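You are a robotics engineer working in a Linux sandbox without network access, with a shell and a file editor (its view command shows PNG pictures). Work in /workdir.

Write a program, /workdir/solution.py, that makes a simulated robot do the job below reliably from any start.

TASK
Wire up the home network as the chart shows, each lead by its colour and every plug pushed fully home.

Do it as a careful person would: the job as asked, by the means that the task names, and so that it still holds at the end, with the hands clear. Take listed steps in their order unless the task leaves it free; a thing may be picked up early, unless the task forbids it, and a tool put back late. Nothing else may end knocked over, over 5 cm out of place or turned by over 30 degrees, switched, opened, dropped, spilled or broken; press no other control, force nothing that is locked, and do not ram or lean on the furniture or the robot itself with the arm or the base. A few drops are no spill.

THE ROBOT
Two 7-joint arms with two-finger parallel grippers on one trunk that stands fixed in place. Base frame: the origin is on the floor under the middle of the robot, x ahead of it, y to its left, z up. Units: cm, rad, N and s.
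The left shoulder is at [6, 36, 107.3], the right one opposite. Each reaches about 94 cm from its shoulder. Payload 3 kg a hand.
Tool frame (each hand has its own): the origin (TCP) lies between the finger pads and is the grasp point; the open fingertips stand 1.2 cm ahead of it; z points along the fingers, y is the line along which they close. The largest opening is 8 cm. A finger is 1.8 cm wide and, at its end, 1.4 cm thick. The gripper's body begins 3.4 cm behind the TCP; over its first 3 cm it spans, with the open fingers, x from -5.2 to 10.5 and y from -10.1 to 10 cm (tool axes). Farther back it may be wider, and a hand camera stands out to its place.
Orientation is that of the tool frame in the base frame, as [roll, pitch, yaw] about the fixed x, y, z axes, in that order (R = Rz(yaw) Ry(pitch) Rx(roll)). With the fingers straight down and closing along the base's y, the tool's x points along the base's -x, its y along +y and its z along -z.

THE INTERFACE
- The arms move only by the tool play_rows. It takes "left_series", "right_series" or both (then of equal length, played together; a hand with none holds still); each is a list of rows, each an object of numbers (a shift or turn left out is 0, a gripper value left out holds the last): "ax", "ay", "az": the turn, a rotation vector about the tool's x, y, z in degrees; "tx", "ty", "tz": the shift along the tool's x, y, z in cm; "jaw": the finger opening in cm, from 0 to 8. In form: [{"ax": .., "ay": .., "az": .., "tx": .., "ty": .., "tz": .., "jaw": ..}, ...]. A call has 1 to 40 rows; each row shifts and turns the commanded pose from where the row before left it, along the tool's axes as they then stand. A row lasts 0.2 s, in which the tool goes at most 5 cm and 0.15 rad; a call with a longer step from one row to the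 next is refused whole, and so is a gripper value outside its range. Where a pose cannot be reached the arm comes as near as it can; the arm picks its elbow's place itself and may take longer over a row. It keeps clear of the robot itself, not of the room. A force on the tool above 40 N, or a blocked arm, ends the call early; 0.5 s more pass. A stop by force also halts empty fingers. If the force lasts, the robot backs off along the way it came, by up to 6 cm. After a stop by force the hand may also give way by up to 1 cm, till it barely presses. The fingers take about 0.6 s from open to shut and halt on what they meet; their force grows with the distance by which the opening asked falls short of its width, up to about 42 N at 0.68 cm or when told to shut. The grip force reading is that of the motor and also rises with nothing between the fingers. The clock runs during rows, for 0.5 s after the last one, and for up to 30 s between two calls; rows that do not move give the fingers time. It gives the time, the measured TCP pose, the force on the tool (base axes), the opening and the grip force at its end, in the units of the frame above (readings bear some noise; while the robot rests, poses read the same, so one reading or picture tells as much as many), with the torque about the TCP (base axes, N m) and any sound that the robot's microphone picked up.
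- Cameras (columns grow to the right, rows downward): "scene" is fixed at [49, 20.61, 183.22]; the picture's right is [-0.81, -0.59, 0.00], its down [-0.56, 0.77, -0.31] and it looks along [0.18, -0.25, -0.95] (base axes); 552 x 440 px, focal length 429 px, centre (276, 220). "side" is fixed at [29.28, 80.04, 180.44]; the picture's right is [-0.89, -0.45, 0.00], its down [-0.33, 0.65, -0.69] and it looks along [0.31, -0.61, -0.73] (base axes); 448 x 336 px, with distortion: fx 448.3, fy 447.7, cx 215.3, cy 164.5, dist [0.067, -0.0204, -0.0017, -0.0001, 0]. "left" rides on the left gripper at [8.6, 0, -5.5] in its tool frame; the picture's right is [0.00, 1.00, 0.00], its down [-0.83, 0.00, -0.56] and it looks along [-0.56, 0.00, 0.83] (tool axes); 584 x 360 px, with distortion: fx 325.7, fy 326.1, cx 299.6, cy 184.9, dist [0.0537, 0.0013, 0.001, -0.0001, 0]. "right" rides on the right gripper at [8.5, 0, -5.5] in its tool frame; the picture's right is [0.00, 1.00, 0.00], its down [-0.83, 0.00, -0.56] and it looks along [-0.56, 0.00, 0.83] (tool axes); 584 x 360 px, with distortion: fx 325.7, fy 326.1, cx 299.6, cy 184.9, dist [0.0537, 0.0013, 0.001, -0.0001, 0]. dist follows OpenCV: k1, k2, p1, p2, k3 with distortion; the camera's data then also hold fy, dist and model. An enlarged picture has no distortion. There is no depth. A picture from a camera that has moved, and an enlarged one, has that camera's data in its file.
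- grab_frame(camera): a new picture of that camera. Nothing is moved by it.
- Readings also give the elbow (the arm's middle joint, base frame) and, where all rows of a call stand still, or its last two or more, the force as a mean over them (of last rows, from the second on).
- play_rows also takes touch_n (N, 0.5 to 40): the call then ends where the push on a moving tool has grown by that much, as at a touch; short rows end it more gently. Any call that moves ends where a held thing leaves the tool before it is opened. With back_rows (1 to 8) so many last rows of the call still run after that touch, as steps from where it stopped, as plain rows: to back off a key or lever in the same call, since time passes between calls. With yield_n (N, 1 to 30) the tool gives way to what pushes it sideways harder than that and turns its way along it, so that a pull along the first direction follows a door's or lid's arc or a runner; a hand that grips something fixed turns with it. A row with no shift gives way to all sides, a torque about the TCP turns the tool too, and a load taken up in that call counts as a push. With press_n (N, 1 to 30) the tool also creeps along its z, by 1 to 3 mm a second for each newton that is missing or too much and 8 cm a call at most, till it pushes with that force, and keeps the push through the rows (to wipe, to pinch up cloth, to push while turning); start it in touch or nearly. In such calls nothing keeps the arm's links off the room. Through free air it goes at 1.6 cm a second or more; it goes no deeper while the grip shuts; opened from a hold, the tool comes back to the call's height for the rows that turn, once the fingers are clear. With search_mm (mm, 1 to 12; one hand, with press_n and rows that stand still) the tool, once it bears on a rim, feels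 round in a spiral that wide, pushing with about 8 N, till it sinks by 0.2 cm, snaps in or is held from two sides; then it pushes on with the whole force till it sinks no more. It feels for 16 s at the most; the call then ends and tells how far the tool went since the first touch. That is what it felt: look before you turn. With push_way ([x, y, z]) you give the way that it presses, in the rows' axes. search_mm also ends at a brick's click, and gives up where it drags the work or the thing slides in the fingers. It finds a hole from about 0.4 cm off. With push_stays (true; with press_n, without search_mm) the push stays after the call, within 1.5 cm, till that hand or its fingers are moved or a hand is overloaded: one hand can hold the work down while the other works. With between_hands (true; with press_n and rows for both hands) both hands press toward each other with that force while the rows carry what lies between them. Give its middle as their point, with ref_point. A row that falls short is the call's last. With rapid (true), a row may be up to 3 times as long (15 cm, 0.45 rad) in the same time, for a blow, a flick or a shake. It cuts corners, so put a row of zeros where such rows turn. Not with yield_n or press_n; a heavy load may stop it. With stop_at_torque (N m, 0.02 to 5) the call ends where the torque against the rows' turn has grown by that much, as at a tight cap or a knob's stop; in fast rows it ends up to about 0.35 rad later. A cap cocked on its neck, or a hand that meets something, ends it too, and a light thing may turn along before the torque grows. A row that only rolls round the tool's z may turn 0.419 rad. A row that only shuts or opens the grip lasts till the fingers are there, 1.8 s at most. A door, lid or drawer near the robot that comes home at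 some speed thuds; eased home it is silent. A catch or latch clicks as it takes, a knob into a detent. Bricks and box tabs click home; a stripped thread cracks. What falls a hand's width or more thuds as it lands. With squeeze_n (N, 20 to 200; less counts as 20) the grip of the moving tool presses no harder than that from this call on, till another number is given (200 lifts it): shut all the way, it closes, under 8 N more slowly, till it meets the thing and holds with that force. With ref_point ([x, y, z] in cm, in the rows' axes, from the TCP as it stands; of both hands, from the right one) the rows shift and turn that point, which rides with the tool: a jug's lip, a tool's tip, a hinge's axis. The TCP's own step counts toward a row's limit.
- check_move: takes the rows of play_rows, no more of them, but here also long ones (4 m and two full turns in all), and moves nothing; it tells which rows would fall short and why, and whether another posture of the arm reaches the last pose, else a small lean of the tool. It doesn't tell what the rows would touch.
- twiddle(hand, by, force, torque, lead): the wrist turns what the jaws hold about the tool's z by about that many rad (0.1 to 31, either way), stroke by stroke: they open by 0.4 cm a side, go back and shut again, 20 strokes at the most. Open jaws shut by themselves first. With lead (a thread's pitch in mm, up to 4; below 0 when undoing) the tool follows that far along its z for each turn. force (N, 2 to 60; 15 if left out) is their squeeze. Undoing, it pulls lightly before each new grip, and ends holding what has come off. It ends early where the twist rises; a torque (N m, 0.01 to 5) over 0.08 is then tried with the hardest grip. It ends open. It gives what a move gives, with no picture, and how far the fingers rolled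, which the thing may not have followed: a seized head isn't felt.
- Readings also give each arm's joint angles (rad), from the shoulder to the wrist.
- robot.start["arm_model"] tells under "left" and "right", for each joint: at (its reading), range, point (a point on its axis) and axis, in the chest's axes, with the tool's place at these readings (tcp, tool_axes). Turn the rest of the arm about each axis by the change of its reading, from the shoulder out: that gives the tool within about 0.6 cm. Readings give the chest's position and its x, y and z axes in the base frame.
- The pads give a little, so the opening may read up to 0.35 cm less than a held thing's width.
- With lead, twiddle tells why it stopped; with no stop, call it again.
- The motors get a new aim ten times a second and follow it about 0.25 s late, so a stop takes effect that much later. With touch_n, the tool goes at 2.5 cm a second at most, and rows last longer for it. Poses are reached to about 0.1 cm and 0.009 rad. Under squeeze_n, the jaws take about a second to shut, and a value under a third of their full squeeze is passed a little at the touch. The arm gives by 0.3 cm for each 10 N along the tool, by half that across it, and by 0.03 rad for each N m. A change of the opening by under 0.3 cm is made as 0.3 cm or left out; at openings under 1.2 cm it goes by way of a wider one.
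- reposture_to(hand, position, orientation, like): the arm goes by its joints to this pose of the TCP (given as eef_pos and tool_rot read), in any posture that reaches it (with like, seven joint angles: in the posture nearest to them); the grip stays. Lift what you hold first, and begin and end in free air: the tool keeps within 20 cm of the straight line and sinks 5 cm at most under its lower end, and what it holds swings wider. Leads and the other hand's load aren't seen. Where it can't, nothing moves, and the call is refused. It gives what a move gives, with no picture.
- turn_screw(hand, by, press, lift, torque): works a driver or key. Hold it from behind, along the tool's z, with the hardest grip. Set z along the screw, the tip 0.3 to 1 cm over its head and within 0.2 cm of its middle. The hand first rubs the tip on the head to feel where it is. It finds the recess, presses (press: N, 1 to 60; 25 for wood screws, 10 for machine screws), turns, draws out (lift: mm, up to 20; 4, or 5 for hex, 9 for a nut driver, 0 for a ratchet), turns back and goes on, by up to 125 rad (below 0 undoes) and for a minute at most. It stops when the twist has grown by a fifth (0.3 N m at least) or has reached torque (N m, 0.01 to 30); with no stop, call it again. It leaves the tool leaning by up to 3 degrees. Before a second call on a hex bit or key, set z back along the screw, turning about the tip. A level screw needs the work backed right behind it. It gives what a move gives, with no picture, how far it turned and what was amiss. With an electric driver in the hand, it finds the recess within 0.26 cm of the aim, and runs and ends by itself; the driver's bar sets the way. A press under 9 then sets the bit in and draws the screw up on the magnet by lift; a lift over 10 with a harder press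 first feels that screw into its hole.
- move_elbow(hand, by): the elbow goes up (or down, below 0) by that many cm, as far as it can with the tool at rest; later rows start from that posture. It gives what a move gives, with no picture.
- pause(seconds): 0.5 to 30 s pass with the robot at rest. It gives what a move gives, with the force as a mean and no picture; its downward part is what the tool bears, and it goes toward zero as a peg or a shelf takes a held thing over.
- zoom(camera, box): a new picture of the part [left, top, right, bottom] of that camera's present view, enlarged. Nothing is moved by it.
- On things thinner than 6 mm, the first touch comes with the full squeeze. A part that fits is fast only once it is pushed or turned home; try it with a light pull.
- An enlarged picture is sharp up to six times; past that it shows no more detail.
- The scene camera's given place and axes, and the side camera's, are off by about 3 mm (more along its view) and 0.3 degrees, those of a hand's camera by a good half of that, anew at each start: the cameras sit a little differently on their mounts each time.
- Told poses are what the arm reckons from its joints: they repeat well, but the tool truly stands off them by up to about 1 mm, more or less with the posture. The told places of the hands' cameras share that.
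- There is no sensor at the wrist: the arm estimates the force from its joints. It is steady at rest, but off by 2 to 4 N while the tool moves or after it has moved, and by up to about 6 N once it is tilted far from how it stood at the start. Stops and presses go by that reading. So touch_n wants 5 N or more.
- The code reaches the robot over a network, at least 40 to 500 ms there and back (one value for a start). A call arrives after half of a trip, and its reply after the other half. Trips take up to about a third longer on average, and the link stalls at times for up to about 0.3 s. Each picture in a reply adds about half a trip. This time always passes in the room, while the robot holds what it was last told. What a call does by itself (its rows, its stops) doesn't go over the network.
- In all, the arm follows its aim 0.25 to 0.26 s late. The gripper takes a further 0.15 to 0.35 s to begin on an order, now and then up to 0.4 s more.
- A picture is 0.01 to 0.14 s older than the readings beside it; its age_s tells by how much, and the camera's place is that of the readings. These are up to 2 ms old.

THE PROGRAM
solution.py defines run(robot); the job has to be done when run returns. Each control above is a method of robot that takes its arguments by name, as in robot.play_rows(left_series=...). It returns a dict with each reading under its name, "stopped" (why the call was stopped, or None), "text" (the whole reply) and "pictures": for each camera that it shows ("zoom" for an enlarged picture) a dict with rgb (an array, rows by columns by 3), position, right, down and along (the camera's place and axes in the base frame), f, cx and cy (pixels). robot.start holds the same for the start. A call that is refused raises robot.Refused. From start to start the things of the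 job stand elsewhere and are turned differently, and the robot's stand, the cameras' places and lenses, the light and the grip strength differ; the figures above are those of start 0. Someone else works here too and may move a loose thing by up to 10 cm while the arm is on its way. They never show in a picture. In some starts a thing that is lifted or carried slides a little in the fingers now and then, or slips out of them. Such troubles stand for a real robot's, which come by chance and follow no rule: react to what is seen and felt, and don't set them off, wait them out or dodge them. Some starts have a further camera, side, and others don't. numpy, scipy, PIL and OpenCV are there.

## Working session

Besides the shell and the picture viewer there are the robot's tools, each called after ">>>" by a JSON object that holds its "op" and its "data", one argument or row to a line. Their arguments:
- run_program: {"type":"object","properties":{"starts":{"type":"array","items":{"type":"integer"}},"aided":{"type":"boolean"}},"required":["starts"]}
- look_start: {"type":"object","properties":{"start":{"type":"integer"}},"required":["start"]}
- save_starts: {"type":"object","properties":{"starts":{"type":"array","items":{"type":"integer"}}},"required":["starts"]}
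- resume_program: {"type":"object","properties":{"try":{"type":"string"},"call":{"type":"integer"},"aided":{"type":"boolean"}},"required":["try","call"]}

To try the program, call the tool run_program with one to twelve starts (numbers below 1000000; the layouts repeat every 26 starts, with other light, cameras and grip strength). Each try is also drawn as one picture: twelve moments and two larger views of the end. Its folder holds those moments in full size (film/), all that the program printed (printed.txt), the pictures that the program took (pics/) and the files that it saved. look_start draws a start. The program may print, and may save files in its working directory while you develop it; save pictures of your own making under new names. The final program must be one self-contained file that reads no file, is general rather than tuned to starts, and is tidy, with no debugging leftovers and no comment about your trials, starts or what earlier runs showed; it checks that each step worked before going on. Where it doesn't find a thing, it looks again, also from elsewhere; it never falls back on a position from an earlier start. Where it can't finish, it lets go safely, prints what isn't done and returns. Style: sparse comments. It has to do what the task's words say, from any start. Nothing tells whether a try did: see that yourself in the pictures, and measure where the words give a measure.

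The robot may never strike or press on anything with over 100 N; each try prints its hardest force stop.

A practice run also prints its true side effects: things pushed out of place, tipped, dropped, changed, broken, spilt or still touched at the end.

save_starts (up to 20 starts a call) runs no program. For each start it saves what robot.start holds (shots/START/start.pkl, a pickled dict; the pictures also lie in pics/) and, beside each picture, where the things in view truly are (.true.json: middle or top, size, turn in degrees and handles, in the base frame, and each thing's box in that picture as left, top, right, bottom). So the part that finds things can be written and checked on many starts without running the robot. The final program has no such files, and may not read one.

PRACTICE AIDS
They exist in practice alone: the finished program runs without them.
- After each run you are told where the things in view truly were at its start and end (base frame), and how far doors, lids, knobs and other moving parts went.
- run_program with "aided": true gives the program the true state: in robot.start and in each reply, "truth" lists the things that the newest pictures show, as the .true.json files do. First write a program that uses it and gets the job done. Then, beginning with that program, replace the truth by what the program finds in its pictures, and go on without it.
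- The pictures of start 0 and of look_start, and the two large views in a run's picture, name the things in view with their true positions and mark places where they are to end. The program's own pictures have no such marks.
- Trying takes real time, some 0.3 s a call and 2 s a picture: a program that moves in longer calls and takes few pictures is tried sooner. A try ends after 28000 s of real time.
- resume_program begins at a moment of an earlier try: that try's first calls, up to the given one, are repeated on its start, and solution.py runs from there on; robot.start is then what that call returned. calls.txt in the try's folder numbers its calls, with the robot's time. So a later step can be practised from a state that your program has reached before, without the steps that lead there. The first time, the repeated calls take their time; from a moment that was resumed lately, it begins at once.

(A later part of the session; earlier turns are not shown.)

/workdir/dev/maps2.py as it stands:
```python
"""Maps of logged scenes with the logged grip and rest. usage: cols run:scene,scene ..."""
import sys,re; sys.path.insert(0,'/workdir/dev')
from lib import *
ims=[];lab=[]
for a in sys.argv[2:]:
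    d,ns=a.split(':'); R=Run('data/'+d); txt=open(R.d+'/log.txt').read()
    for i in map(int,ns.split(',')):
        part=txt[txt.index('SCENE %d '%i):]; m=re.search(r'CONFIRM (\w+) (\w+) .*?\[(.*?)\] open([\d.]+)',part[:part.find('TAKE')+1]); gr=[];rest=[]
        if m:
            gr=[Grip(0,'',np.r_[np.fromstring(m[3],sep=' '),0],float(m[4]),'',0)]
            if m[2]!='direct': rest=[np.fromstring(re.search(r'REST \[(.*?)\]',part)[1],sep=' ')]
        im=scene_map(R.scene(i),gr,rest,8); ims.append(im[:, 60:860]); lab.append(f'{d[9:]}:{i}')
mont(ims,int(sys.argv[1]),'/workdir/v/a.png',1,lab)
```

```bash
cd /workdir; cat parts/40_rig.py; cat dev/dbg.py; cat dev/maps.py; cat dev/lg.sh
```

```text
def rows_along(start, path, step, swing=7.5):
    """Rows that lead the tool from pose to pose, in steps of at most step cm and swing degrees."""
    rows = []
    for a, b in zip([start] + list(path), path):
        count = int(np.ceil(max(np.linalg.norm((b - a)[:3]) / step, np.linalg.norm((b - a)[3:]) / swing, 1)))
        frames = [hand_frame(pose) for pose in np.linspace(a, b, count + 1)]
        for old, new in zip(frames, frames[1:]):
            change = old.inverse() @ new
            values = np.r_[change.origin, Rotation.from_matrix(change.axes).as_rotvec(degrees=True)]
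            rows.append(dict(zip(('tx', 'ty', 'tz', 'ax', 'ay', 'az'), values.tolist())))
        rows.append({})
    return rows


class Rig:
    """Both arms and their cameras, with poses in the world frame. clicks counts plugs heard snapping in, less those that popped out."""

    def __init__(self, robot):
        self.robot = robot
        self.world = Frame()
        self.reading = robot.start
        self.clicks = 0
        self.popped_at = np.zeros(3)
        self.headings = dict.fromkeys(HANDS, 0.0)
        self.eyes = {hand: Frame() for hand in HANDS}
        chest = Frame(robot.start['chest position'], np.transpose(robot.start['chest axes']))
        self.shoulders = {hand: chest.out(robot.start['arm_model'][hand]['point'][1]) for hand in HANDS}

    def frame(self, hand):
        axes = Rotation.from_euler('xyz', self.reading[hand + '_tool_rot']).as_matrix()
        return self.world.inverse() @ Frame(self.reading[hand + '_eef_pos'], axes)

    def pose(self, hand):
        return hand_pose(self.frame(hand), self.headings[hand])

    def shoulder(self, hand):
        return self.world.into(self.shoulders[hand])

    def width(self, hand):
        return self.reading[hand + '_width']

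    def play(self, series, **options):
        self.reading = self.robot.play_rows(**{hand + '_series': rows for hand, rows in series.items()}, **options)
        heard = str(self.reading.get('heard'))
        self.clicks += heard.count('snap') - heard.count('pop')
        if 'pop' in heard:
            self.popped_at = min((self.frame(hand).origin for hand in HANDS), key=lambda place: place[2])
        return not self.reading['stopped'] and 'out of reach' not in self.reading['text']

    def move(self, paths, step=4.0, jaws=None, **options):
        """Leads each hand through its poses and tells whether all went through."""
        series = {hand: rows_along(self.pose(hand), path, step) for hand, path in paths.items()}
        for hand, jaw in (jaws or {}).items():
            series[hand][0]['jaw'] = float(jaw)
        count = max(map(len, series.values()))
        series = {hand: rows + [{}] * (count - len(rows)) for hand, rows in series.items()}
        for part in np.array_split(np.arange(count), -(-count // 20)):
            done = self.play({hand: [rows[i] for i in part] for hand, rows in series.items()}, **options)
            self.headings = {hand: self.pose(hand)[3] for hand in HANDS}
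            if not done:
                return False
        return True

    def set_jaw(self, hand, opening):
        self.play({hand: [{'jaw': float(opening)}]})

    def push(self, hand, step):
        """Pushes toward the devices as hard as the arm allows."""
        bearing = max(-self.reading[hand + '_contact_force'][0], 0)
        row = dict(zip(('tx', 'ty', 'tz'), (step * self.frame(hand).axes[0]).tolist()))
        self.play({hand: [row] * int(2.2 / step)}, touch_n=max(FIRM - bearing, 8))

    def awkward(self, hand):
        """Whether the elbow has swung far to one side."""
        return abs(self.reading[hand + '_joint angles'][2]) > 1.1

    def reposture(self, hand, pose):
        """Goes to the pose with the elbow up, as at the start."""
        goal = self.world @ hand_frame(pose)
        try:
            self.reading = self.robot.reposture_to(hand=hand, position=goal.origin.tolist(), like=self.robot.start[hand + '_joint angles'],
                                                   orientation=Rotation.from_matrix(goal.axes).as_euler('xyz').tolist())
            self.headings[hand] = pose[3]
        except self.robot.Refused:
            pass

    def passable(self, hand, path):
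        rows = [row for row in rows_along(self.pose(hand), path, 30, 30) if row]
        return 'every row is in reach' in self.robot.check_move(**{hand + '_series': rows})['text']

    def look(self, hand):
        view = View(self.robot.grab_frame(camera=hand)['pictures'][hand], self.world)
        view.hand = hand
        view.pose = view.pose @ self.eyes[hand]
        view.mark_fingers(self.frame(hand), self.width(hand))
        return view

    def look_from(self, middle, stations):
        """Pictures from both hands, held either side of the middle at each (ahead, apart, height, tilt)."""
        views = []
        for ahead, apart, height, tilt in stations:
            self.move({hand: [np.r_[middle + (ahead, SIDES[hand] * apart, height), 0, tilt, 0]] for hand in HANDS})
            views += [self.look(hand) for hand in HANDS]
        return views
import pickle, time, traceback
np.set_printoptions(precision=2, suppress=True, linewidth=250)
_S = dict(n=0, truth={}, t0=time.time(), steps=[], scenes=[])
_log = open('log.txt', 'w')
def log(*a): print(*a, file=_log, flush=True)
def _dump(): pickle.dump({k: _S[k] for k in _S if k in ('scenes', 'looks', 'cal')}, open('dbg.pkl', 'wb'))
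_S['looks'] = {}
def _fr(f): return (f.origin, f.axes)
class _Robot:
    def __init__(s, r): s.r = r; s.start = r.start; s.Refused = r.Refused
    def __getattr__(s, name):
        def f(**k):
            _S['n'] += 1
            out = getattr(s.r, name)(**k)
            _S['last'] = out
            if name != 'play_rows' and out.get('heard'): log('  HEARD', name, out['heard'])
            return out
        return f
def _truth(rig):
    o = []
    for t in _S['last'].get('truth') or []:
        if 'plug' in t['name']:
            o.append((t['name'].split()[0], rig.world.into(t['centre']), wrap(t['yaw'] + 90), t['tilt'], np.array(t['foot_top_z']) - rig.world.origin[2]))
    return o
def _wrap(cls, name, after=None, before=None):
    old = getattr(cls, name)
    def new(self, *a, **k):
        if before: before(self, *a, **k)
        r = old(self, *a, **k)
        if after: after(self, r, *a, **k)
        return r
    setattr(cls, name, new)
def _play(rig, r, series, **o):
    L = rig.reading
    if len(series) == 1 or not r:
        for h in series:
            log('   #%d t%.0f' % (_S['n'], L['time_s']), h[0], len(series[h]), rig.pose(h), 'w', L[h + '_width'], 'F', np.array(L[h + '_contact_force']).round(0), {k: v for k, v in o.items() if k != 'push_way'} or '', (L['stopped'] or '')[:60 if 'touch_n' in o else 160], 'SHORT' * ('out of reach' in L['text']), L.get('heard') or '',
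                'q%.1f,%.1f,%.1f' % tuple(L[h + '_joint angles'][:3]))
    if 'search_mm' in o: log('      TEXT', [l for l in L['text'].splitlines() if 'touch' in l or 'search' in l or 'felt' in l])
_wrap(Rig, 'play', _play)
def _look(rig, v, hand):
    v.n = _S['n']; v.truth = _truth(rig)
    _S['looks'][v.n] = dict(hand=hand, tool=_fr(rig.frame(hand)), width=rig.width(hand), truth=v.truth, raw=_S['last'].get('truth'))
    if rig.width(hand) < 2:
        T = [t for t in v.truth if np.linalg.norm(t[1] - rig.frame(hand).origin) < 5]
        log('   #%d inhand' % v.n, [(t[0], t[1], t[1] - rig.frame(hand).origin, t[2], t[3]) for t in T])
_wrap(Rig, 'look', _look)
_wrap(Rig, 'passable', lambda rig, r, hand, path: r or log('   impassable', hand, path[2], _S['last']['text'][:200].replace('\n', ' ')))
def _scene(job, sc, views, loops=None):
    _S['cal'] = dict(row=_fr(job.rig.world), places=job.bench.ports, eyes={h: _fr(e) for h, e in job.rig.eyes.items()}, table=job.bench.table, chart=job.chart, shoulders=job.rig.shoulders)
    _S['scenes'].append(dict(views=[v.n for v in views], seated=set(job.seated), setbacks=dict(job.setbacks), misses=list(job.misses)))
    T = {(t[0], tuple(t[1].round(0))): t for v in views for t in v.truth}
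    o = []
    for c in COLOURS:
        for p in sc.plugs(c):
            m = p.point((p.shape.nose - p.shape.body - BOOT) / 2)
            t = min([t for t in T.values() if t[0] == c], key=lambda t: np.linalg.norm(t[1] - m), default=None)
            e = (m - t[1]) @ turn(UP, t[2]) if t else np.zeros(3)
            eh, ep = (wrap(p.heading - t[2]), abs(p.pitch) - abs(90 - t[3])) if t else (0, 0)
            bad = np.abs(e).max() > (0.5 if len(views) > 2 else 0.25) or abs(eh) > 8 or abs(ep) > 7
            o.append('%s(%.0f,%.0f,%.1f h%.0f p%.0f m%.2f%s)' % (c[:3], *p.middle, p.heading, p.pitch, p.misfit, ' ERR %.1f,%.1f,%.1f,%.0f,%.0f' % (*e, eh, ep) if bad else ''))
    missing = [(t[0], t[1].round(0)) for t in T.values() if len(views) > 2 and not any(np.linalg.norm(p.middle - t[1]) < 2 for p in sc.plugs(t[0]) + sc.anchors(t[0]))]
    log('SCENE' if len(views) > 2 else '  near', len(_S['scenes']) - 1, '#%d' % views[0].n, 'r%.0f' % (time.time() - _S['t0']), sorted(job.seated), ' '.join(o), ('MISSING', missing) if missing else '')
    _dump()
_wrap(Job, 'scene', _scene)
def _g(g): return g and '%s %s port%d %s cost%.1f %s open%.1f behind%.1f flip%d' % (g.colour, 'direct' if g.direct else 'pinch' if g.strand else 'body', g.port, g.hand, g.cost, g.pose[:5].round(1), g.opening, g.behind, g.flip)
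_wrap(Job, 'choose', lambda j, r, *a: log('  CHOOSE', _g(r)))
_wrap(Job, 'confirm', lambda j, r, *a: (log('  CONFIRM', _g(r)), _S['steps'].append(' %s%s' % (r.colour[:3], r.port if r.direct else '~') if r else ' ?')))
_wrap(Job, 'take', lambda j, r, *a: (log('  TAKE', r), r or _S['steps'].append('!take')))
_wrap(Job, 'plug_in', lambda j, r, *a: (log('  PLUGIN', r), r or _S['steps'].append('!plug')))
_wrap(Planner, 'resting_pose', lambda j, r, *a: log('  REST', r))
_wrap(Rig, 'reposture', lambda rig, r, hand, pose: (log('  REPOSTURE', hand, np.array(rig.reading[hand + '_joint angles']), _S['last']['text'][:100].replace('\n', ' ')), _S['steps'].append(' Q')))
def _rev0(j, *a): _S['was'] = set(j.seated)
def _rev(j, r, *a):
    for port in _S['was'] - j.seated: log('  UNSEATED', port, 'clicks', j.rig.clicks, j.redone); _S['steps'].append(' U%d' % port)
_wrap(Job, 'review', _rev, _rev0)
_wrap(Job, 'tip_over', lambda j, r, *a: (log('  TIPPED'), _S['steps'].append('!tip')))
_wrap(Rig, 'push', lambda j, r, *a: (log('  PUSHED'), _S['steps'].append('+')))
_wrap(Job, 'let_go', None, lambda j, *a: log('  LETGO'))
_wrap(Job, 'plug_in', lambda j, r, g, *a: r or j.rig.look(g.hand))
_run = run
def run(robot):
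    try:
        _run(_Robot(robot))
    except Exception:
        log(traceback.format_exc()); print(traceback.format_exc()[-500:])
    _dump()
    print(''.join(_S['steps']), 'real %.0f' % (time.time() - _S['t0']))
"""Top-down maps of logged overview scenes with the grip that the present planner picks."""
import sys; sys.path.insert(0,'/workdir/dev')
from lib import *
R=Run(sys.argv[1]); idx=list(map(int,sys.argv[2:])) or [i for i,S in enumerate(R.scenes) if len(S['views'])>3]
ims=[]
for i in idx:
    sc=R.scene(i); J=job_of(R,i); g=J.choose(sc); print(i,gs(g))
    rest=[Planner(J.rig,sc,J.misses).resting_pose(g)] if g and not g.direct else []
    ims.append(scene_map(sc,[g],rest,10 if len(idx)<7 else 6))
mont(ims,1 if len(idx)<4 else 2 if len(idx)<15 else 3,'/workdir/v/a.png',1,idx)
#!/bin/bash
# usage: lg.sh run_start scene [lines] [width]
awk -v s=$2 '$1=="SCENE"{on=($2==s)} on' /workdir/data/$1/log.txt | grep -v -E "^SCENE|^  near|TEXT" | sed -E 's/ +/ /g; s/stopped in row//; s/\((left|right) hand\)//; s/the force on the tool/force/; s/array//g; s/ t[0-9]+ / /' | cut -c1-${4:-150} | head -${3:-30}
```

```bash
cd /workdir; grep -h HEARD data/014_*/log.txt | sort | uniq -c; for s in 26 28 30 32 34 38 40 42; do echo "-- $s"; dev/lg.sh 014_start13 $s 14 170; done; grep -E "^SCENE (2[68]|3[0-9]|4[0-6])" data/014_start13/log.txt | cut -c1-250; python3 dev/maps.py data/014_start13 24 26 28 30 38 42
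```

```text
-- 26
 CHOOSE yellow pinch port3 left cost7.3 [-15.7 -18. 1.3 75.3 5. ] open1.6 behind8.7 flip0
 #388 l 6 [-15.71 -17.99 8.22 75.51 4.7 0.32] w 8.01 F [-2. 1. -0.] q0.8,0.6,-0.4
 CONFIRM yellow pinch port3 left cost8.3 [-15.8 -16.9 1.3 74. 5. ] open1.6 behind7.5 flip0
 #391 l 5 [-15.73 -16.93 3.51 74.08 5.04 -0.32] w 1.57 F [-1. 1. 0.] q0.8,0.7,-0.4
 #392 l 5 [-15.83 -16.94 1.67 74.02 5.1 0.21] w 1.57 F [-3. 1. -2.] {'touch_n': 8} q0.7,0.7,-0.4
 #393 l 10 [-15.79 -16.98 1.17 73.51 5.1 0.09] w 1.57 F [-1. 1. 0.] {'touch_n': 6}  8 : force changed q0.7,0.7,-0.4
 #394 l 2 [-15.75 -16.89 1.15 73.97 5.1 0.09] w 1.57 F [-1. 1. 2.] q0.7,0.7,-0.4
 #395 l 1 [-15.75 -16.89 1.15 73.97 5.1 0.09] w 0.28 F [-1. 1. 1.] q0.7,0.7,-0.4
 TAKE True
 REST [-19. -27.43 1.87 44.07 5. 0. ]
 #396 l 18 [-19.03 -27.45 1.9 44.52 4.93 -0.09] w 0.28 F [-1. 1. 1.] {'touch_n': 9} q0.8,0.7,-0.3
 LETGO
 #397 l 1 [-19.02 -27.45 1.92 44.52 4.93 -0.09] w 2.17 F [-1. 0. 1.] q0.8,0.7,-0.3
 #398 l 7 [-19.75 -28.13 11.02 44.52 4.93 -0.09] w 2.17 F [ 0. 1. -1.] {'touch_n': 9} q0.9,0.5,-0.3
-- 28
 CHOOSE yellow direct port3 left cost1.5 [-15. -19.1 1.5 66.7 16.2] open3.1 behind0.0 flip0
 #413 l 7 [-15. -19.06 8.57 66.23 16.21 -0.02] w 8.01 F [0. 1. 0.] q1.0,0.6,-0.6
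 CONFIRM yellow direct port3 left cost1.5 [-15.2 -18.9 1.5 67.1 15.6] open3.1 behind0.0 flip0
 #416 l 5 [-15.21 -18.94 3.67 67.49 15.87 -0.02] w 3.11 F [-0. 0. -0.] q0.9,0.7,-0.5
 #417 l 5 [-15.21 -18.91 1.97 66.92 15.36 0.09] w 3.11 F [-0. 2. -2.] {'touch_n': 8} q0.9,0.8,-0.5
 #418 l 11 [-15.16 -18.88 1.29 66.92 15.36 0.09] w 3.11 F [-0. -1. -1.] {'touch_n': 6}  9 : force changed q0.9,0.8,-0.5
 #419 l 2 [-15.26 -18.92 1.4 67.49 15.93 0.09] w 3.11 F [0. 0. 0.] q0.9,0.8,-0.5
 #420 l 1 [-15.27 -18.92 1.4 67.49 15.93 -0.21] w 1.4 F [ 0. -0. 2.] q0.9,0.8,-0.5
 TAKE True
 #421 l 11 [-10.02 -20.67 8.01 29.79 12.32 -0.21] w 1.4 F [-1. 2. -1.] q0.7,0.7,-0.3
 #422 l 10 [ -5.89 -21.99 5.12 -0.18 15.18 -0.03] w 1.4 F [-0. -1. -0.] q0.5,0.8,-0.1
 #423 l 5 [ -4.05 -21.99 5.13 -0.18 15.18 -0.03] w 1.4 F [-1. -0. -0.] {'touch_n': 8} q0.5,0.8,-0.1
 #424 l 5 [ -2.28 -22.08 5.11 0.4 13.69 -0.21] w 1.4 F [-2. 0. -1.] {'press_n': 28, 'search_mm': 4}  5 : it sank and bears again, or is held from two sides; the commanded
 PLUGIN True
-- 30
 CHOOSE None
-- 32
 CHOOSE black pinch port4 left cost25.8 [ -6.3 -17. 1.4 -27.5 15. ] open2.2 behind6.4 flip0
 #461 l 6 [ -6.26 -17.08 8.32 -27.4 15.18 -0.09] w 8.01 F [0. 0. 0.] q0.3,0.7,0.0
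 CONFIRM None
-- 34
 CHOOSE black pinch port4 left cost26.1 [ -6.4 -17.1 1.4 -21.8 15. ] open2.2 behind6.5 flip0
 #476 l 6 [ -6.35 -17.04 8.37 -22.01 15.01 0.03] w 8.01 F [-1. -0. -1.] q0.3,0.7,-0.0
 CONFIRM None
-- 38
 CHOOSE black pinch port4 left cost26.6 [ -5.8 -17.5 1.4 -12. 15. ] open3.0 behind5.9 flip0
 #511 l 6 [ -5.81 -17.46 8.42 -12.33 15.41 0.32] w 8.01 F [-1. 0. 0.] q0.4,0.7,-0.1
 CONFIRM black pinch port4 left cost27.4 [ -6.1 -17.2 1.4 -21.8 15. ] open2.2 behind6.3 flip0
 #514 l 6 [ -6.03 -17.28 4.24 -21.78 15.47 0.26] w 2.17 F [-4. -1. 11.] q0.3,0.8,-0.0
 #515 l 6 [ -6. -17.37 4.4 -21.67 15.87 0.61] w 2.2 F [-3. -0. 7.] {'touch_n': 8}  4 : force changed q0.3,0.8,-0.0
 TAKE False
 LETGO
 #516 l 1 [ -6.11 -17.48 4.61 -21.78 16.21 0.89] w 3.36 F [-0. -3. 2.] q0.4,0.8,-0.0
 #517 l 6 [ -6.83 -16.79 10.28 -21.5 14.84 -0.38] w 3.39 F [-1. -2. -3.] {'touch_n': 9} q0.3,0.6,-0.0
 #518 l 3 [ -6.8 -16.81 14.98 -21.9 -0. -0.38] w 3.39 F [-0. 2. -0.] q0.4,0.6,-0.1
-- 40
 CHOOSE black pinch port4 left cost28.2 [ -6.2 -17.2 1.4 -27.9 15. ] open2.2 behind6.2 flip0
 #532 l 6 [ -6.24 -17.19 8.48 -27.86 15.18 -0.09] w 7.98 F [-2. -0. -0.] q0.3,0.7,0.0
 CONFIRM black pinch port4 left cost31.3 [ -6.2 -17.2 1.4 -20.2 15. ] open2.2 behind6.2 flip0
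 #535 l 6 [ -6.07 -17.24 4.19 -20.3 15.58 0.32] w 2.24 F [-4. 3. 9.] q0.4,0.8,-0.1
 #536 l 6 [ -6.07 -17.31 4.33 -19.89 15.58 0.49] w 2.24 F [-4. 2. 7.] {'touch_n': 8}  3 : force changed q0.4,0.8,-0.1
 TAKE False
 LETGO
 #537 l 1 [ -6.2 -17.48 4.51 -19.89 15.93 0.78] w 3.39 F [-3. -3. 4.] q0.4,0.8,-0.1
 #538 l 6 [ -6.95 -16.9 10.4 -20.3 14.9 -0.09] w 3.43 F [-1. 0. -0.] {'touch_n': 9} q0.4,0.6,-0.1
 #539 l 3 [ -6.94 -16.84 15.03 -20.18 -0.11 -0.09] w 3.43 F [-0. 1. 0.] q0.4,0.6,-0.1
-- 42
 CHOOSE None
SCENE 26 #377 r1229 [0, 1, 2, 5, 6, 7, 8, 9] yel(-14,-7,0.8 h86 p0 m0.04) bla(-3,-25,0.6 h-84 p-0 m0.03) 
SCENE 28 #402 r1303 [0, 1, 2, 5, 6, 7, 8, 9] yel(-15,-18,0.6 h67 p1 m0.03) bla(-3,-25,0.5 h-79 p-0 m0.03) 
SCENE 30 #430 r1373 [0, 1, 2, 3, 5, 6, 7, 8, 9] bla(-3,-25,0.6 h-75 p-5 m0.04) 
SCENE 31 #440 r1387 [0, 1, 2, 3, 5, 6, 7, 8, 9] bla(-3,-25,0.5 h126 p26 m0.04 ERR -0.2,0.4,-0.1,-155,23) 
SCENE 32 #450 r1402 [0, 1, 2, 3, 5, 6, 7, 8, 9] bla(-3,-25,0.5 h-78 p-1 m0.04) 
SCENE 34 #465 r1424 [0, 1, 2, 3, 5, 6, 7, 8, 9] bla(-3,-25,0.5 h-77 p-2 m0.04) 
SCENE 36 #480 r1445 [0, 1, 2, 3, 5, 6, 7, 8, 9]  ('MISSING', [('black', array([ -3., -25.,   1.]))])
SCENE 37 #490 r1459 [0, 1, 2, 3, 5, 6, 7, 8, 9] bla(-3,-25,0.9 h144 p26 m0.07 ERR -0.2,0.1,0.3,-137,23) 
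SCENE 38 #500 r1474 [0, 1, 2, 3, 5, 6, 7, 8, 9] bla(-3,-25,0.5 h-79 p-3 m0.04) 
SCENE 40 #521 r1521 [0, 1, 2, 3, 5, 6, 7, 8, 9] bla(-3,-25,0.5 h-76 p-1 m0.04) 
SCENE 42 #542 r1566 [0, 1, 2, 3, 5, 6, 7, 8, 9] bla(-3,-25,0.5 h-75 p-2 m0.03) 
SCENE 43 #552 r1581 [0, 1, 2, 3, 5, 6, 7, 8, 9]  ('MISSING', [('black', array([ -3., -25.,   0.]))])
SCENE 44 #562 r1594 [0, 1, 2, 3, 5, 6, 7, 8, 9] bla(-3,-25,0.4 h-78 p0 m0.04) 
SCENE 45 #572 r1609 [0, 1, 2, 3, 5, 6, 7, 8, 9] bla(-3,-24,0.9 h148 p20 m0.06 ERR -0.5,-0.0,0.4,-135,19) 
SCENE 46 #582 r1623 [0, 1, 2, 3, 5, 6, 7, 8, 9] bla(-3,-25,0.4 h-77 p1 m0.04) 
24 yellow direct port5 left cost2.2 [-16.3 -39.6   1.6 -85.1  26.9] open3.1 behind0.0 flip0
26 yellow pinch port3 left cost7.3 [-15.7 -18.    1.3  75.3   5. ] open1.6 behind8.7 flip0
28 yellow direct port3 left cost1.5 [-15.  -19.1   1.5  66.7  16.2] open3.1 behind0.0 flip0
30 None
38 black pinch port4 left cost26.6 [ -5.8 -17.5   1.4 -12.   15. ] open3.0 behind5.9 flip0
42 None
```

View /workdir/v/a.png

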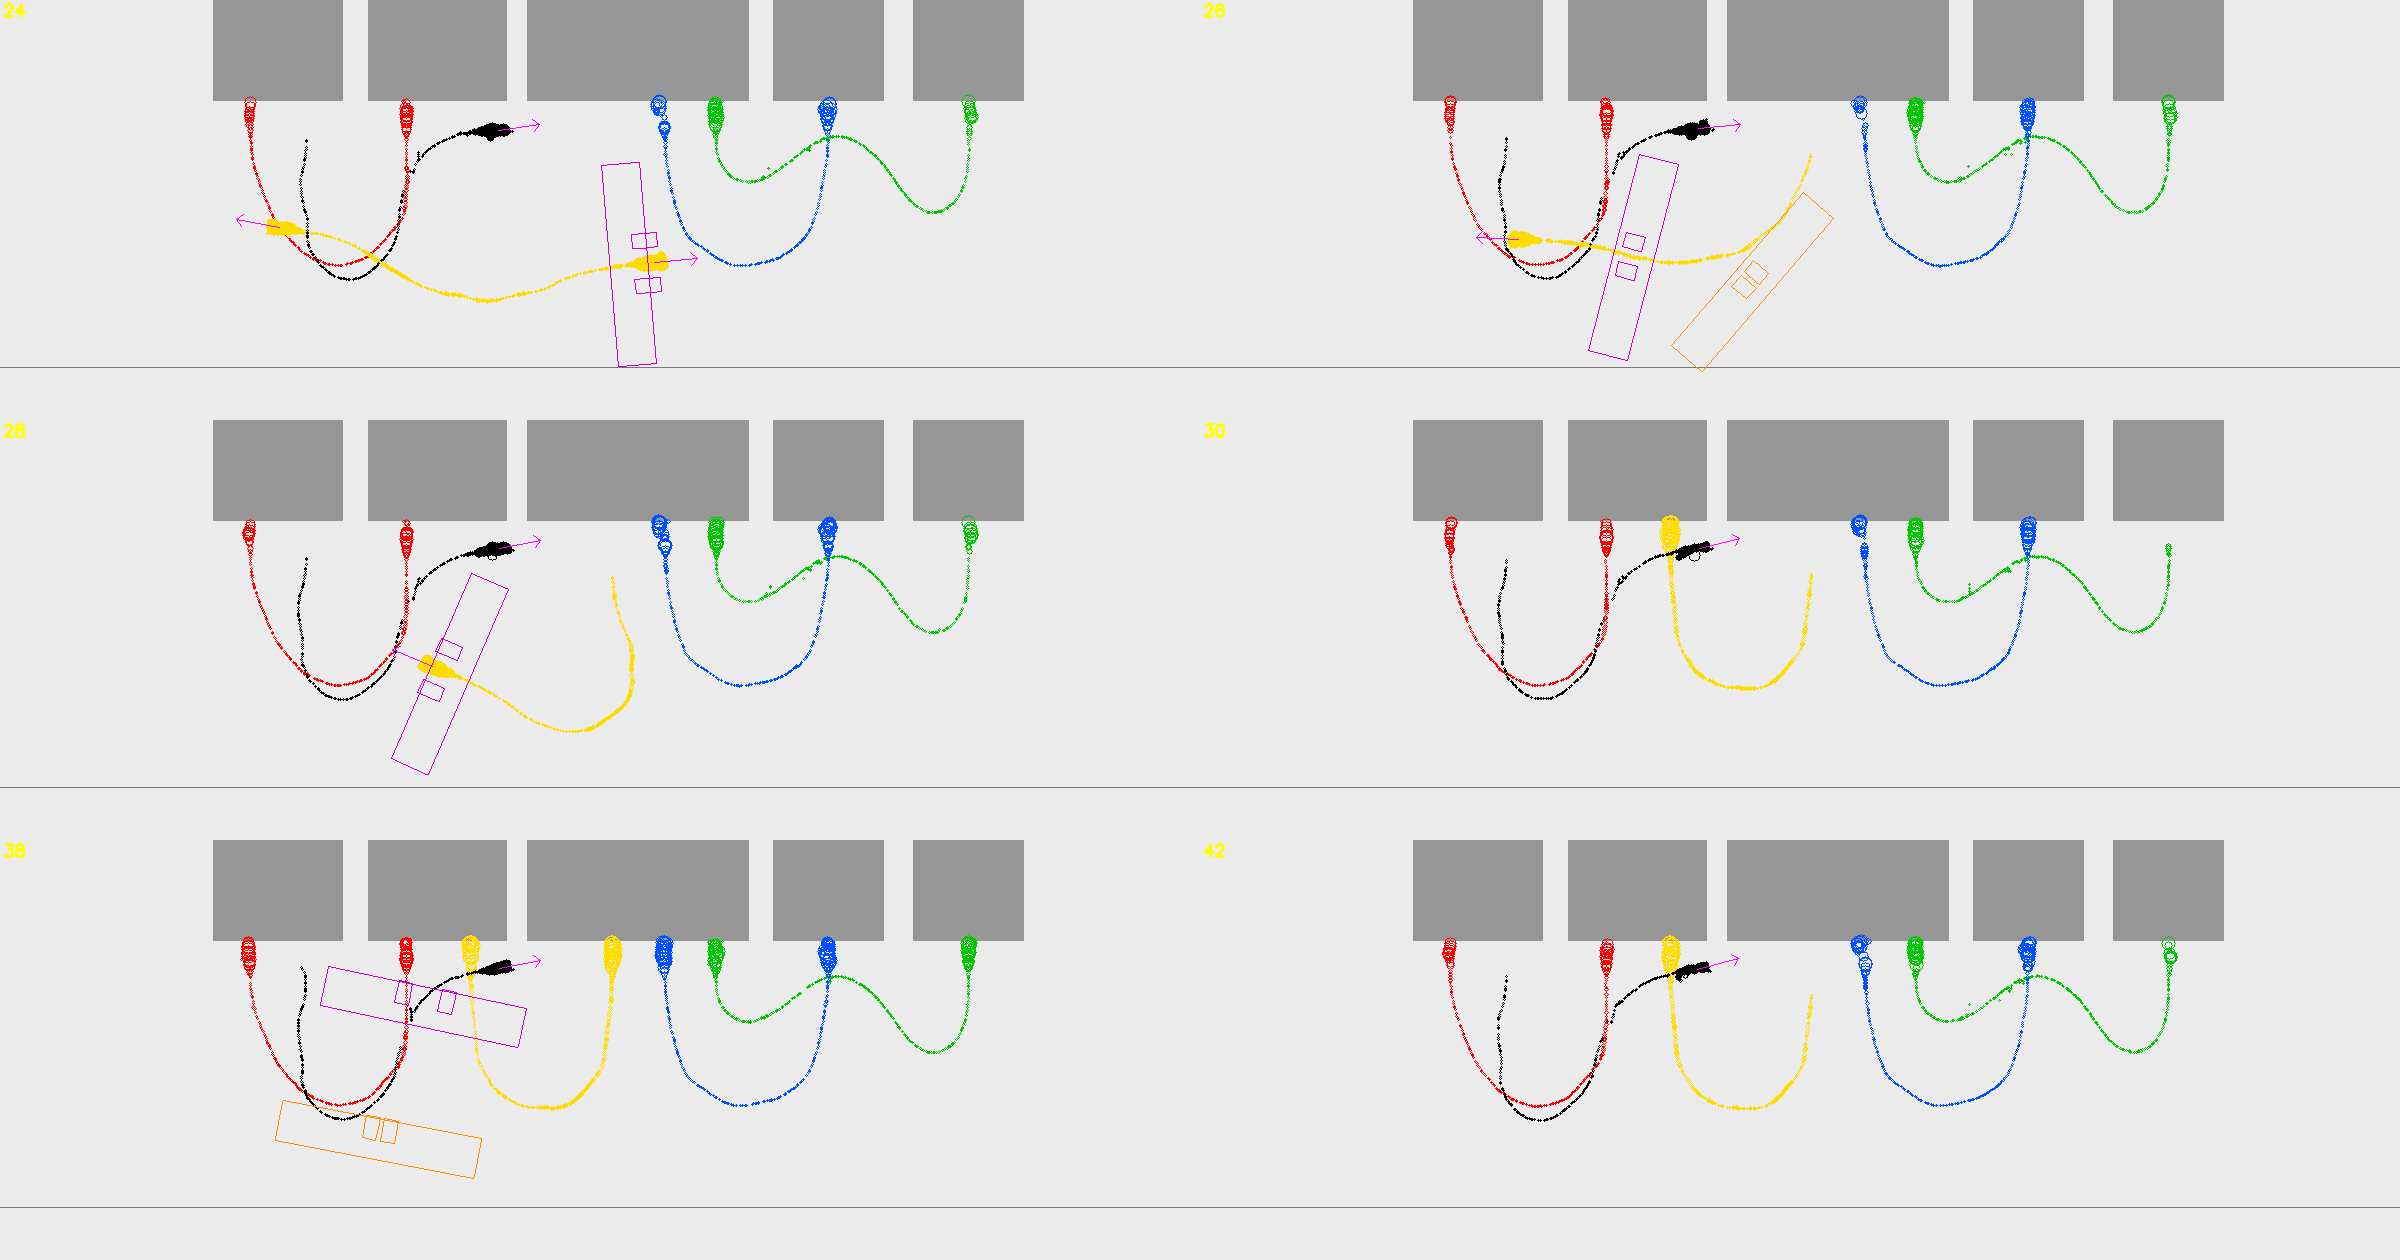

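```bash
cd /workdir; python3 dev/maps2.py 3 014_start13:6,014_start13:8,014_start13:10,014_start13:12,014_start13:14,014_start13:16,014_start13:18,014_start13:20,014_start13:22; grep -E "^SCENE|CHOOSE|CONFIRM|REST" data/014_start13/log.txt | sed -n 9,40p | cut -c1-260
```

```text
SCENE 4 #68 r182 [] red(-13,-1,0.3 h90 p1 m0.02) red(-14,-39,0.7 h-91 p2 m0.03) yel(-9,-15,0.5 h51 p-1 m0.03) yel(-2,-41,0.8 h-41 p-4 m0.04) gre(-10,-80,0.7 h-96 p1 m0.03) gre(-14,-45,0.6 h109 p3 m0.03) blu(-11,-71,0.6 h-72 p2 m0.02) blu(-22,-35,0.5 h108 p3 m0
  CHOOSE green direct port7 right cost1.5 [-13.7 -45.6   1.5 108.5  13.3] open3.1 behind0.0 flip0
  CONFIRM green direct port7 right cost1.5 [-13.8 -45.6   1.5 107.5   9.9] open3.1 behind0.0 flip0
SCENE 6 #97 r259 [7] red(-13,-1,0.5 h90 p1 m0.03) red(-14,-39,0.6 h-89 p0 m0.04) yel(-9,-15,0.5 h52 p-1 m0.03) yel(-2,-41,0.7 h-44 p-1 m0.04) gre(-10,-83,0.7 h-78 p-4 m0.04) blu(-11,-71,0.6 h-72 p2 m0.03) blu(-22,-35,0.5 h108 p3 m0.03) bla(-9,1,0.5 h90 p1 m0.0
  CHOOSE green direct port9 right cost1.4 [-10.4 -82.1   1.6 -77.9  11.5] open3.1 behind0.0 flip0
  CONFIRM green direct port9 right cost1.4 [-10.5 -82.1   1.5 -79.7  10.5] open3.1 behind0.0 flip0
SCENE 8 #125 r333 [7, 9] red(-14,-39,0.6 h-89 p-2 m0.03) red(-13,-1,0.5 h90 p1 m0.03) yel(-9,-15,0.6 h51 p-1 m0.03) yel(-2,-41,0.7 h-43 p-2 m0.04) blu(-11,-71,0.6 h-72 p1 m0.02) blu(-22,-35,0.5 h108 p4 m0.03) bla(-9,1,0.5 h90 p-0 m0.02) bla(-9,-39,0.5 h-89 p5 
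  CHOOSE black pinch port1 left cost6.7 [-9.  -5.4  1.3 53.1  5. ] open2.2 behind4.2 flip0
  CONFIRM black pinch port1 left cost7.7 [-8.9 -4.3  1.3 45.8  5. ] open3.0 behind3.0 flip0
  REST [-19.    -1.29   1.87  26.49   5.     0.  ]
SCENE 10 #151 r415 [7, 9] red(-13,-1,0.4 h87 p-1 m0.03) red(-14,-39,0.6 h-91 p3 m0.03) yel(-3,-38,0.6 h-44 p-2 m0.03) yel(-10,-12,0.5 h50 p-2 m0.03) blu(-11,-71,0.6 h-72 p1 m0.02) blu(-22,-35,0.5 h108 p5 m0.03) bla(-16,5,0.5 h88 p-1 m0.03) bla(-11,-35,0.6 h-93
  CHOOSE red direct port0 left cost1.5 [-13.   -2.1   1.5  86.7  14.4] open2.3 behind0.0 flip0
  CONFIRM red direct port0 left cost1.5 [-13.3  -2.    1.5  87.   14.4] open2.3 behind0.0 flip0
SCENE 12 #180 r512 [0, 7, 9] red(-14,-32,0.6 h-90 p-4 m0.04) yel(-3,-38,0.5 h-43 p-2 m0.03) yel(-10,-6,0.4 h74 p-0 m0.04) blu(-11,-71,0.6 h-72 p1 m0.02) blu(-22,-35,0.4 h108 p3 m0.03) bla(-16,5,0.4 h89 p0 m0.02) bla(-11,-35,0.6 h-95 p-1 m0.04) 
  CHOOSE yellow pinch port5 right cost7.0 [ -6.1 -35.2   1.3 -25.5   5. ] open2.2 behind1.8 flip0
  CONFIRM yellow pinch port5 right cost7.9 [ -6.2 -35.2   1.3 -25.5   5. ] open2.2 behind1.8 flip0
  REST [-17.   -38.23   1.87 -16.04   5.     0.  ]
SCENE 14 #207 r593 [0, 7, 9] red(-14,-31,0.7 h-90 p-2 m0.03) yel(-12,-9,0.6 h64 p-6 m0.04) yel(-15,-43,0.6 h-71 p6 m0.04) blu(-11,-71,0.6 h-72 p-1 m0.03) blu(-22,-35,0.5 h108 p4 m0.03) bla(-16,5,0.5 h88 p-1 m0.02) bla(-11,-35,0.6 h-96 p-0 m0.03) 
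  CHOOSE red direct port2 left cost1.6 [-14.4 -30.4   1.6 -90.3  17.7] open2.8 behind0.0 flip0
  CONFIRM red direct port2 left cost1.5 [-14.4 -30.7   1.5 -92.6  14.6] open2.8 behind0.0 flip0
SCENE 16 #236 r748 [0, 2, 7, 9] yel(-16,-40,0.6 h-82 p6 m0.03) yel(-13,-3,0.5 h83 p-3 m0.04) blu(-11,-71,0.6 h-73 p1 m0.02) blu(-22,-35,0.5 h108 p3 m0.03) bla(-15,8,0.4 h69 p1 m0.02) bla(-4,-25,0.5 h-91 p0 m0.03) 
  CHOOSE black direct port1 left cost1.4 [-15.8   7.    1.5  69.3  11.2] open2.8 behind0.0 flip0
  CONFIRM black direct port1 left cost1.4 [-16.    7.2   1.5  69.8  13.9] open2.8 behind0.0 flip0
SCENE 18 #264 r861 [0, 1, 2, 7, 9] yel(-16,-40,0.5 h-86 p9 m0.04 ERR -0.3,0.2,0.1,-3,9) yel(-13,-3,0.5 h80 p-2 m0.04) blu(-11,-71,0.6 h-73 p3 m0.02) blu(-22,-35,0.5 h108 p4 m0.03) bla(-3,-25,0.6 h-83 p-1 m0.03) 
  CHOOSE blue direct port6 right cost1.5 [-21.9 -35.5   1.5 107.5  14. ] open3.1 behind0.0 flip0
  CONFIRM blue direct port6 right cost1.4 [-22.1 -35.5   1.5 107.5  12.2] open3.1 behind0.0 flip0
SCENE 20 #293 r959 [0, 1, 2, 6, 7, 9] yel(-16,-40,0.6 h-85 p6 m0.04) yel(-13,-3,0.5 h80 p-0 m0.05) blu(-11,-71,0.6 h-79 p0 m0.02) bla(-3,-25,0.6 h-84 p-2 m0.04) 
  CHOOSE blue pinch port8 right cost6.4 [-12.4 -63.9   1.3 -70.6   5. ] open1.6 behind4.7 flip0
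  CONFIRM blue pinch port8 right cost7.3 [-12.5 -63.8   1.3 -70.8   5. ] open1.6 behind4.8 flip0
  REST [-18.   -57.77   1.87 -33.03   5.     0.  ]
SCENE 22 #320 r1039 [0, 1, 2, 6, 7, 9] yel(-13,-3,0.6 h81 p-1 m0.04) yel(-16,-41,0.6 h-85 p6 m0.05) blu(-14,-64,0.7 h-64 p-0 m0.02) bla(-3,-25,0.6 h-84 p-1 m0.03) 
  CHOOSE blue direct port8 right cost2.9 [-14.4 -62.2   1.6 -64.3  29.8] open3.1 behind0.0 flip0Traceback (most recent call last):
  File "/workdir/dev/maps2.py", line 6, in <module>
    d,ns=a.split(':'); R=Run('data/'+d); txt=open(R.d+'/log.txt').read()
    ^^^^
ValueError: too many values to unpack (expected 2)
```

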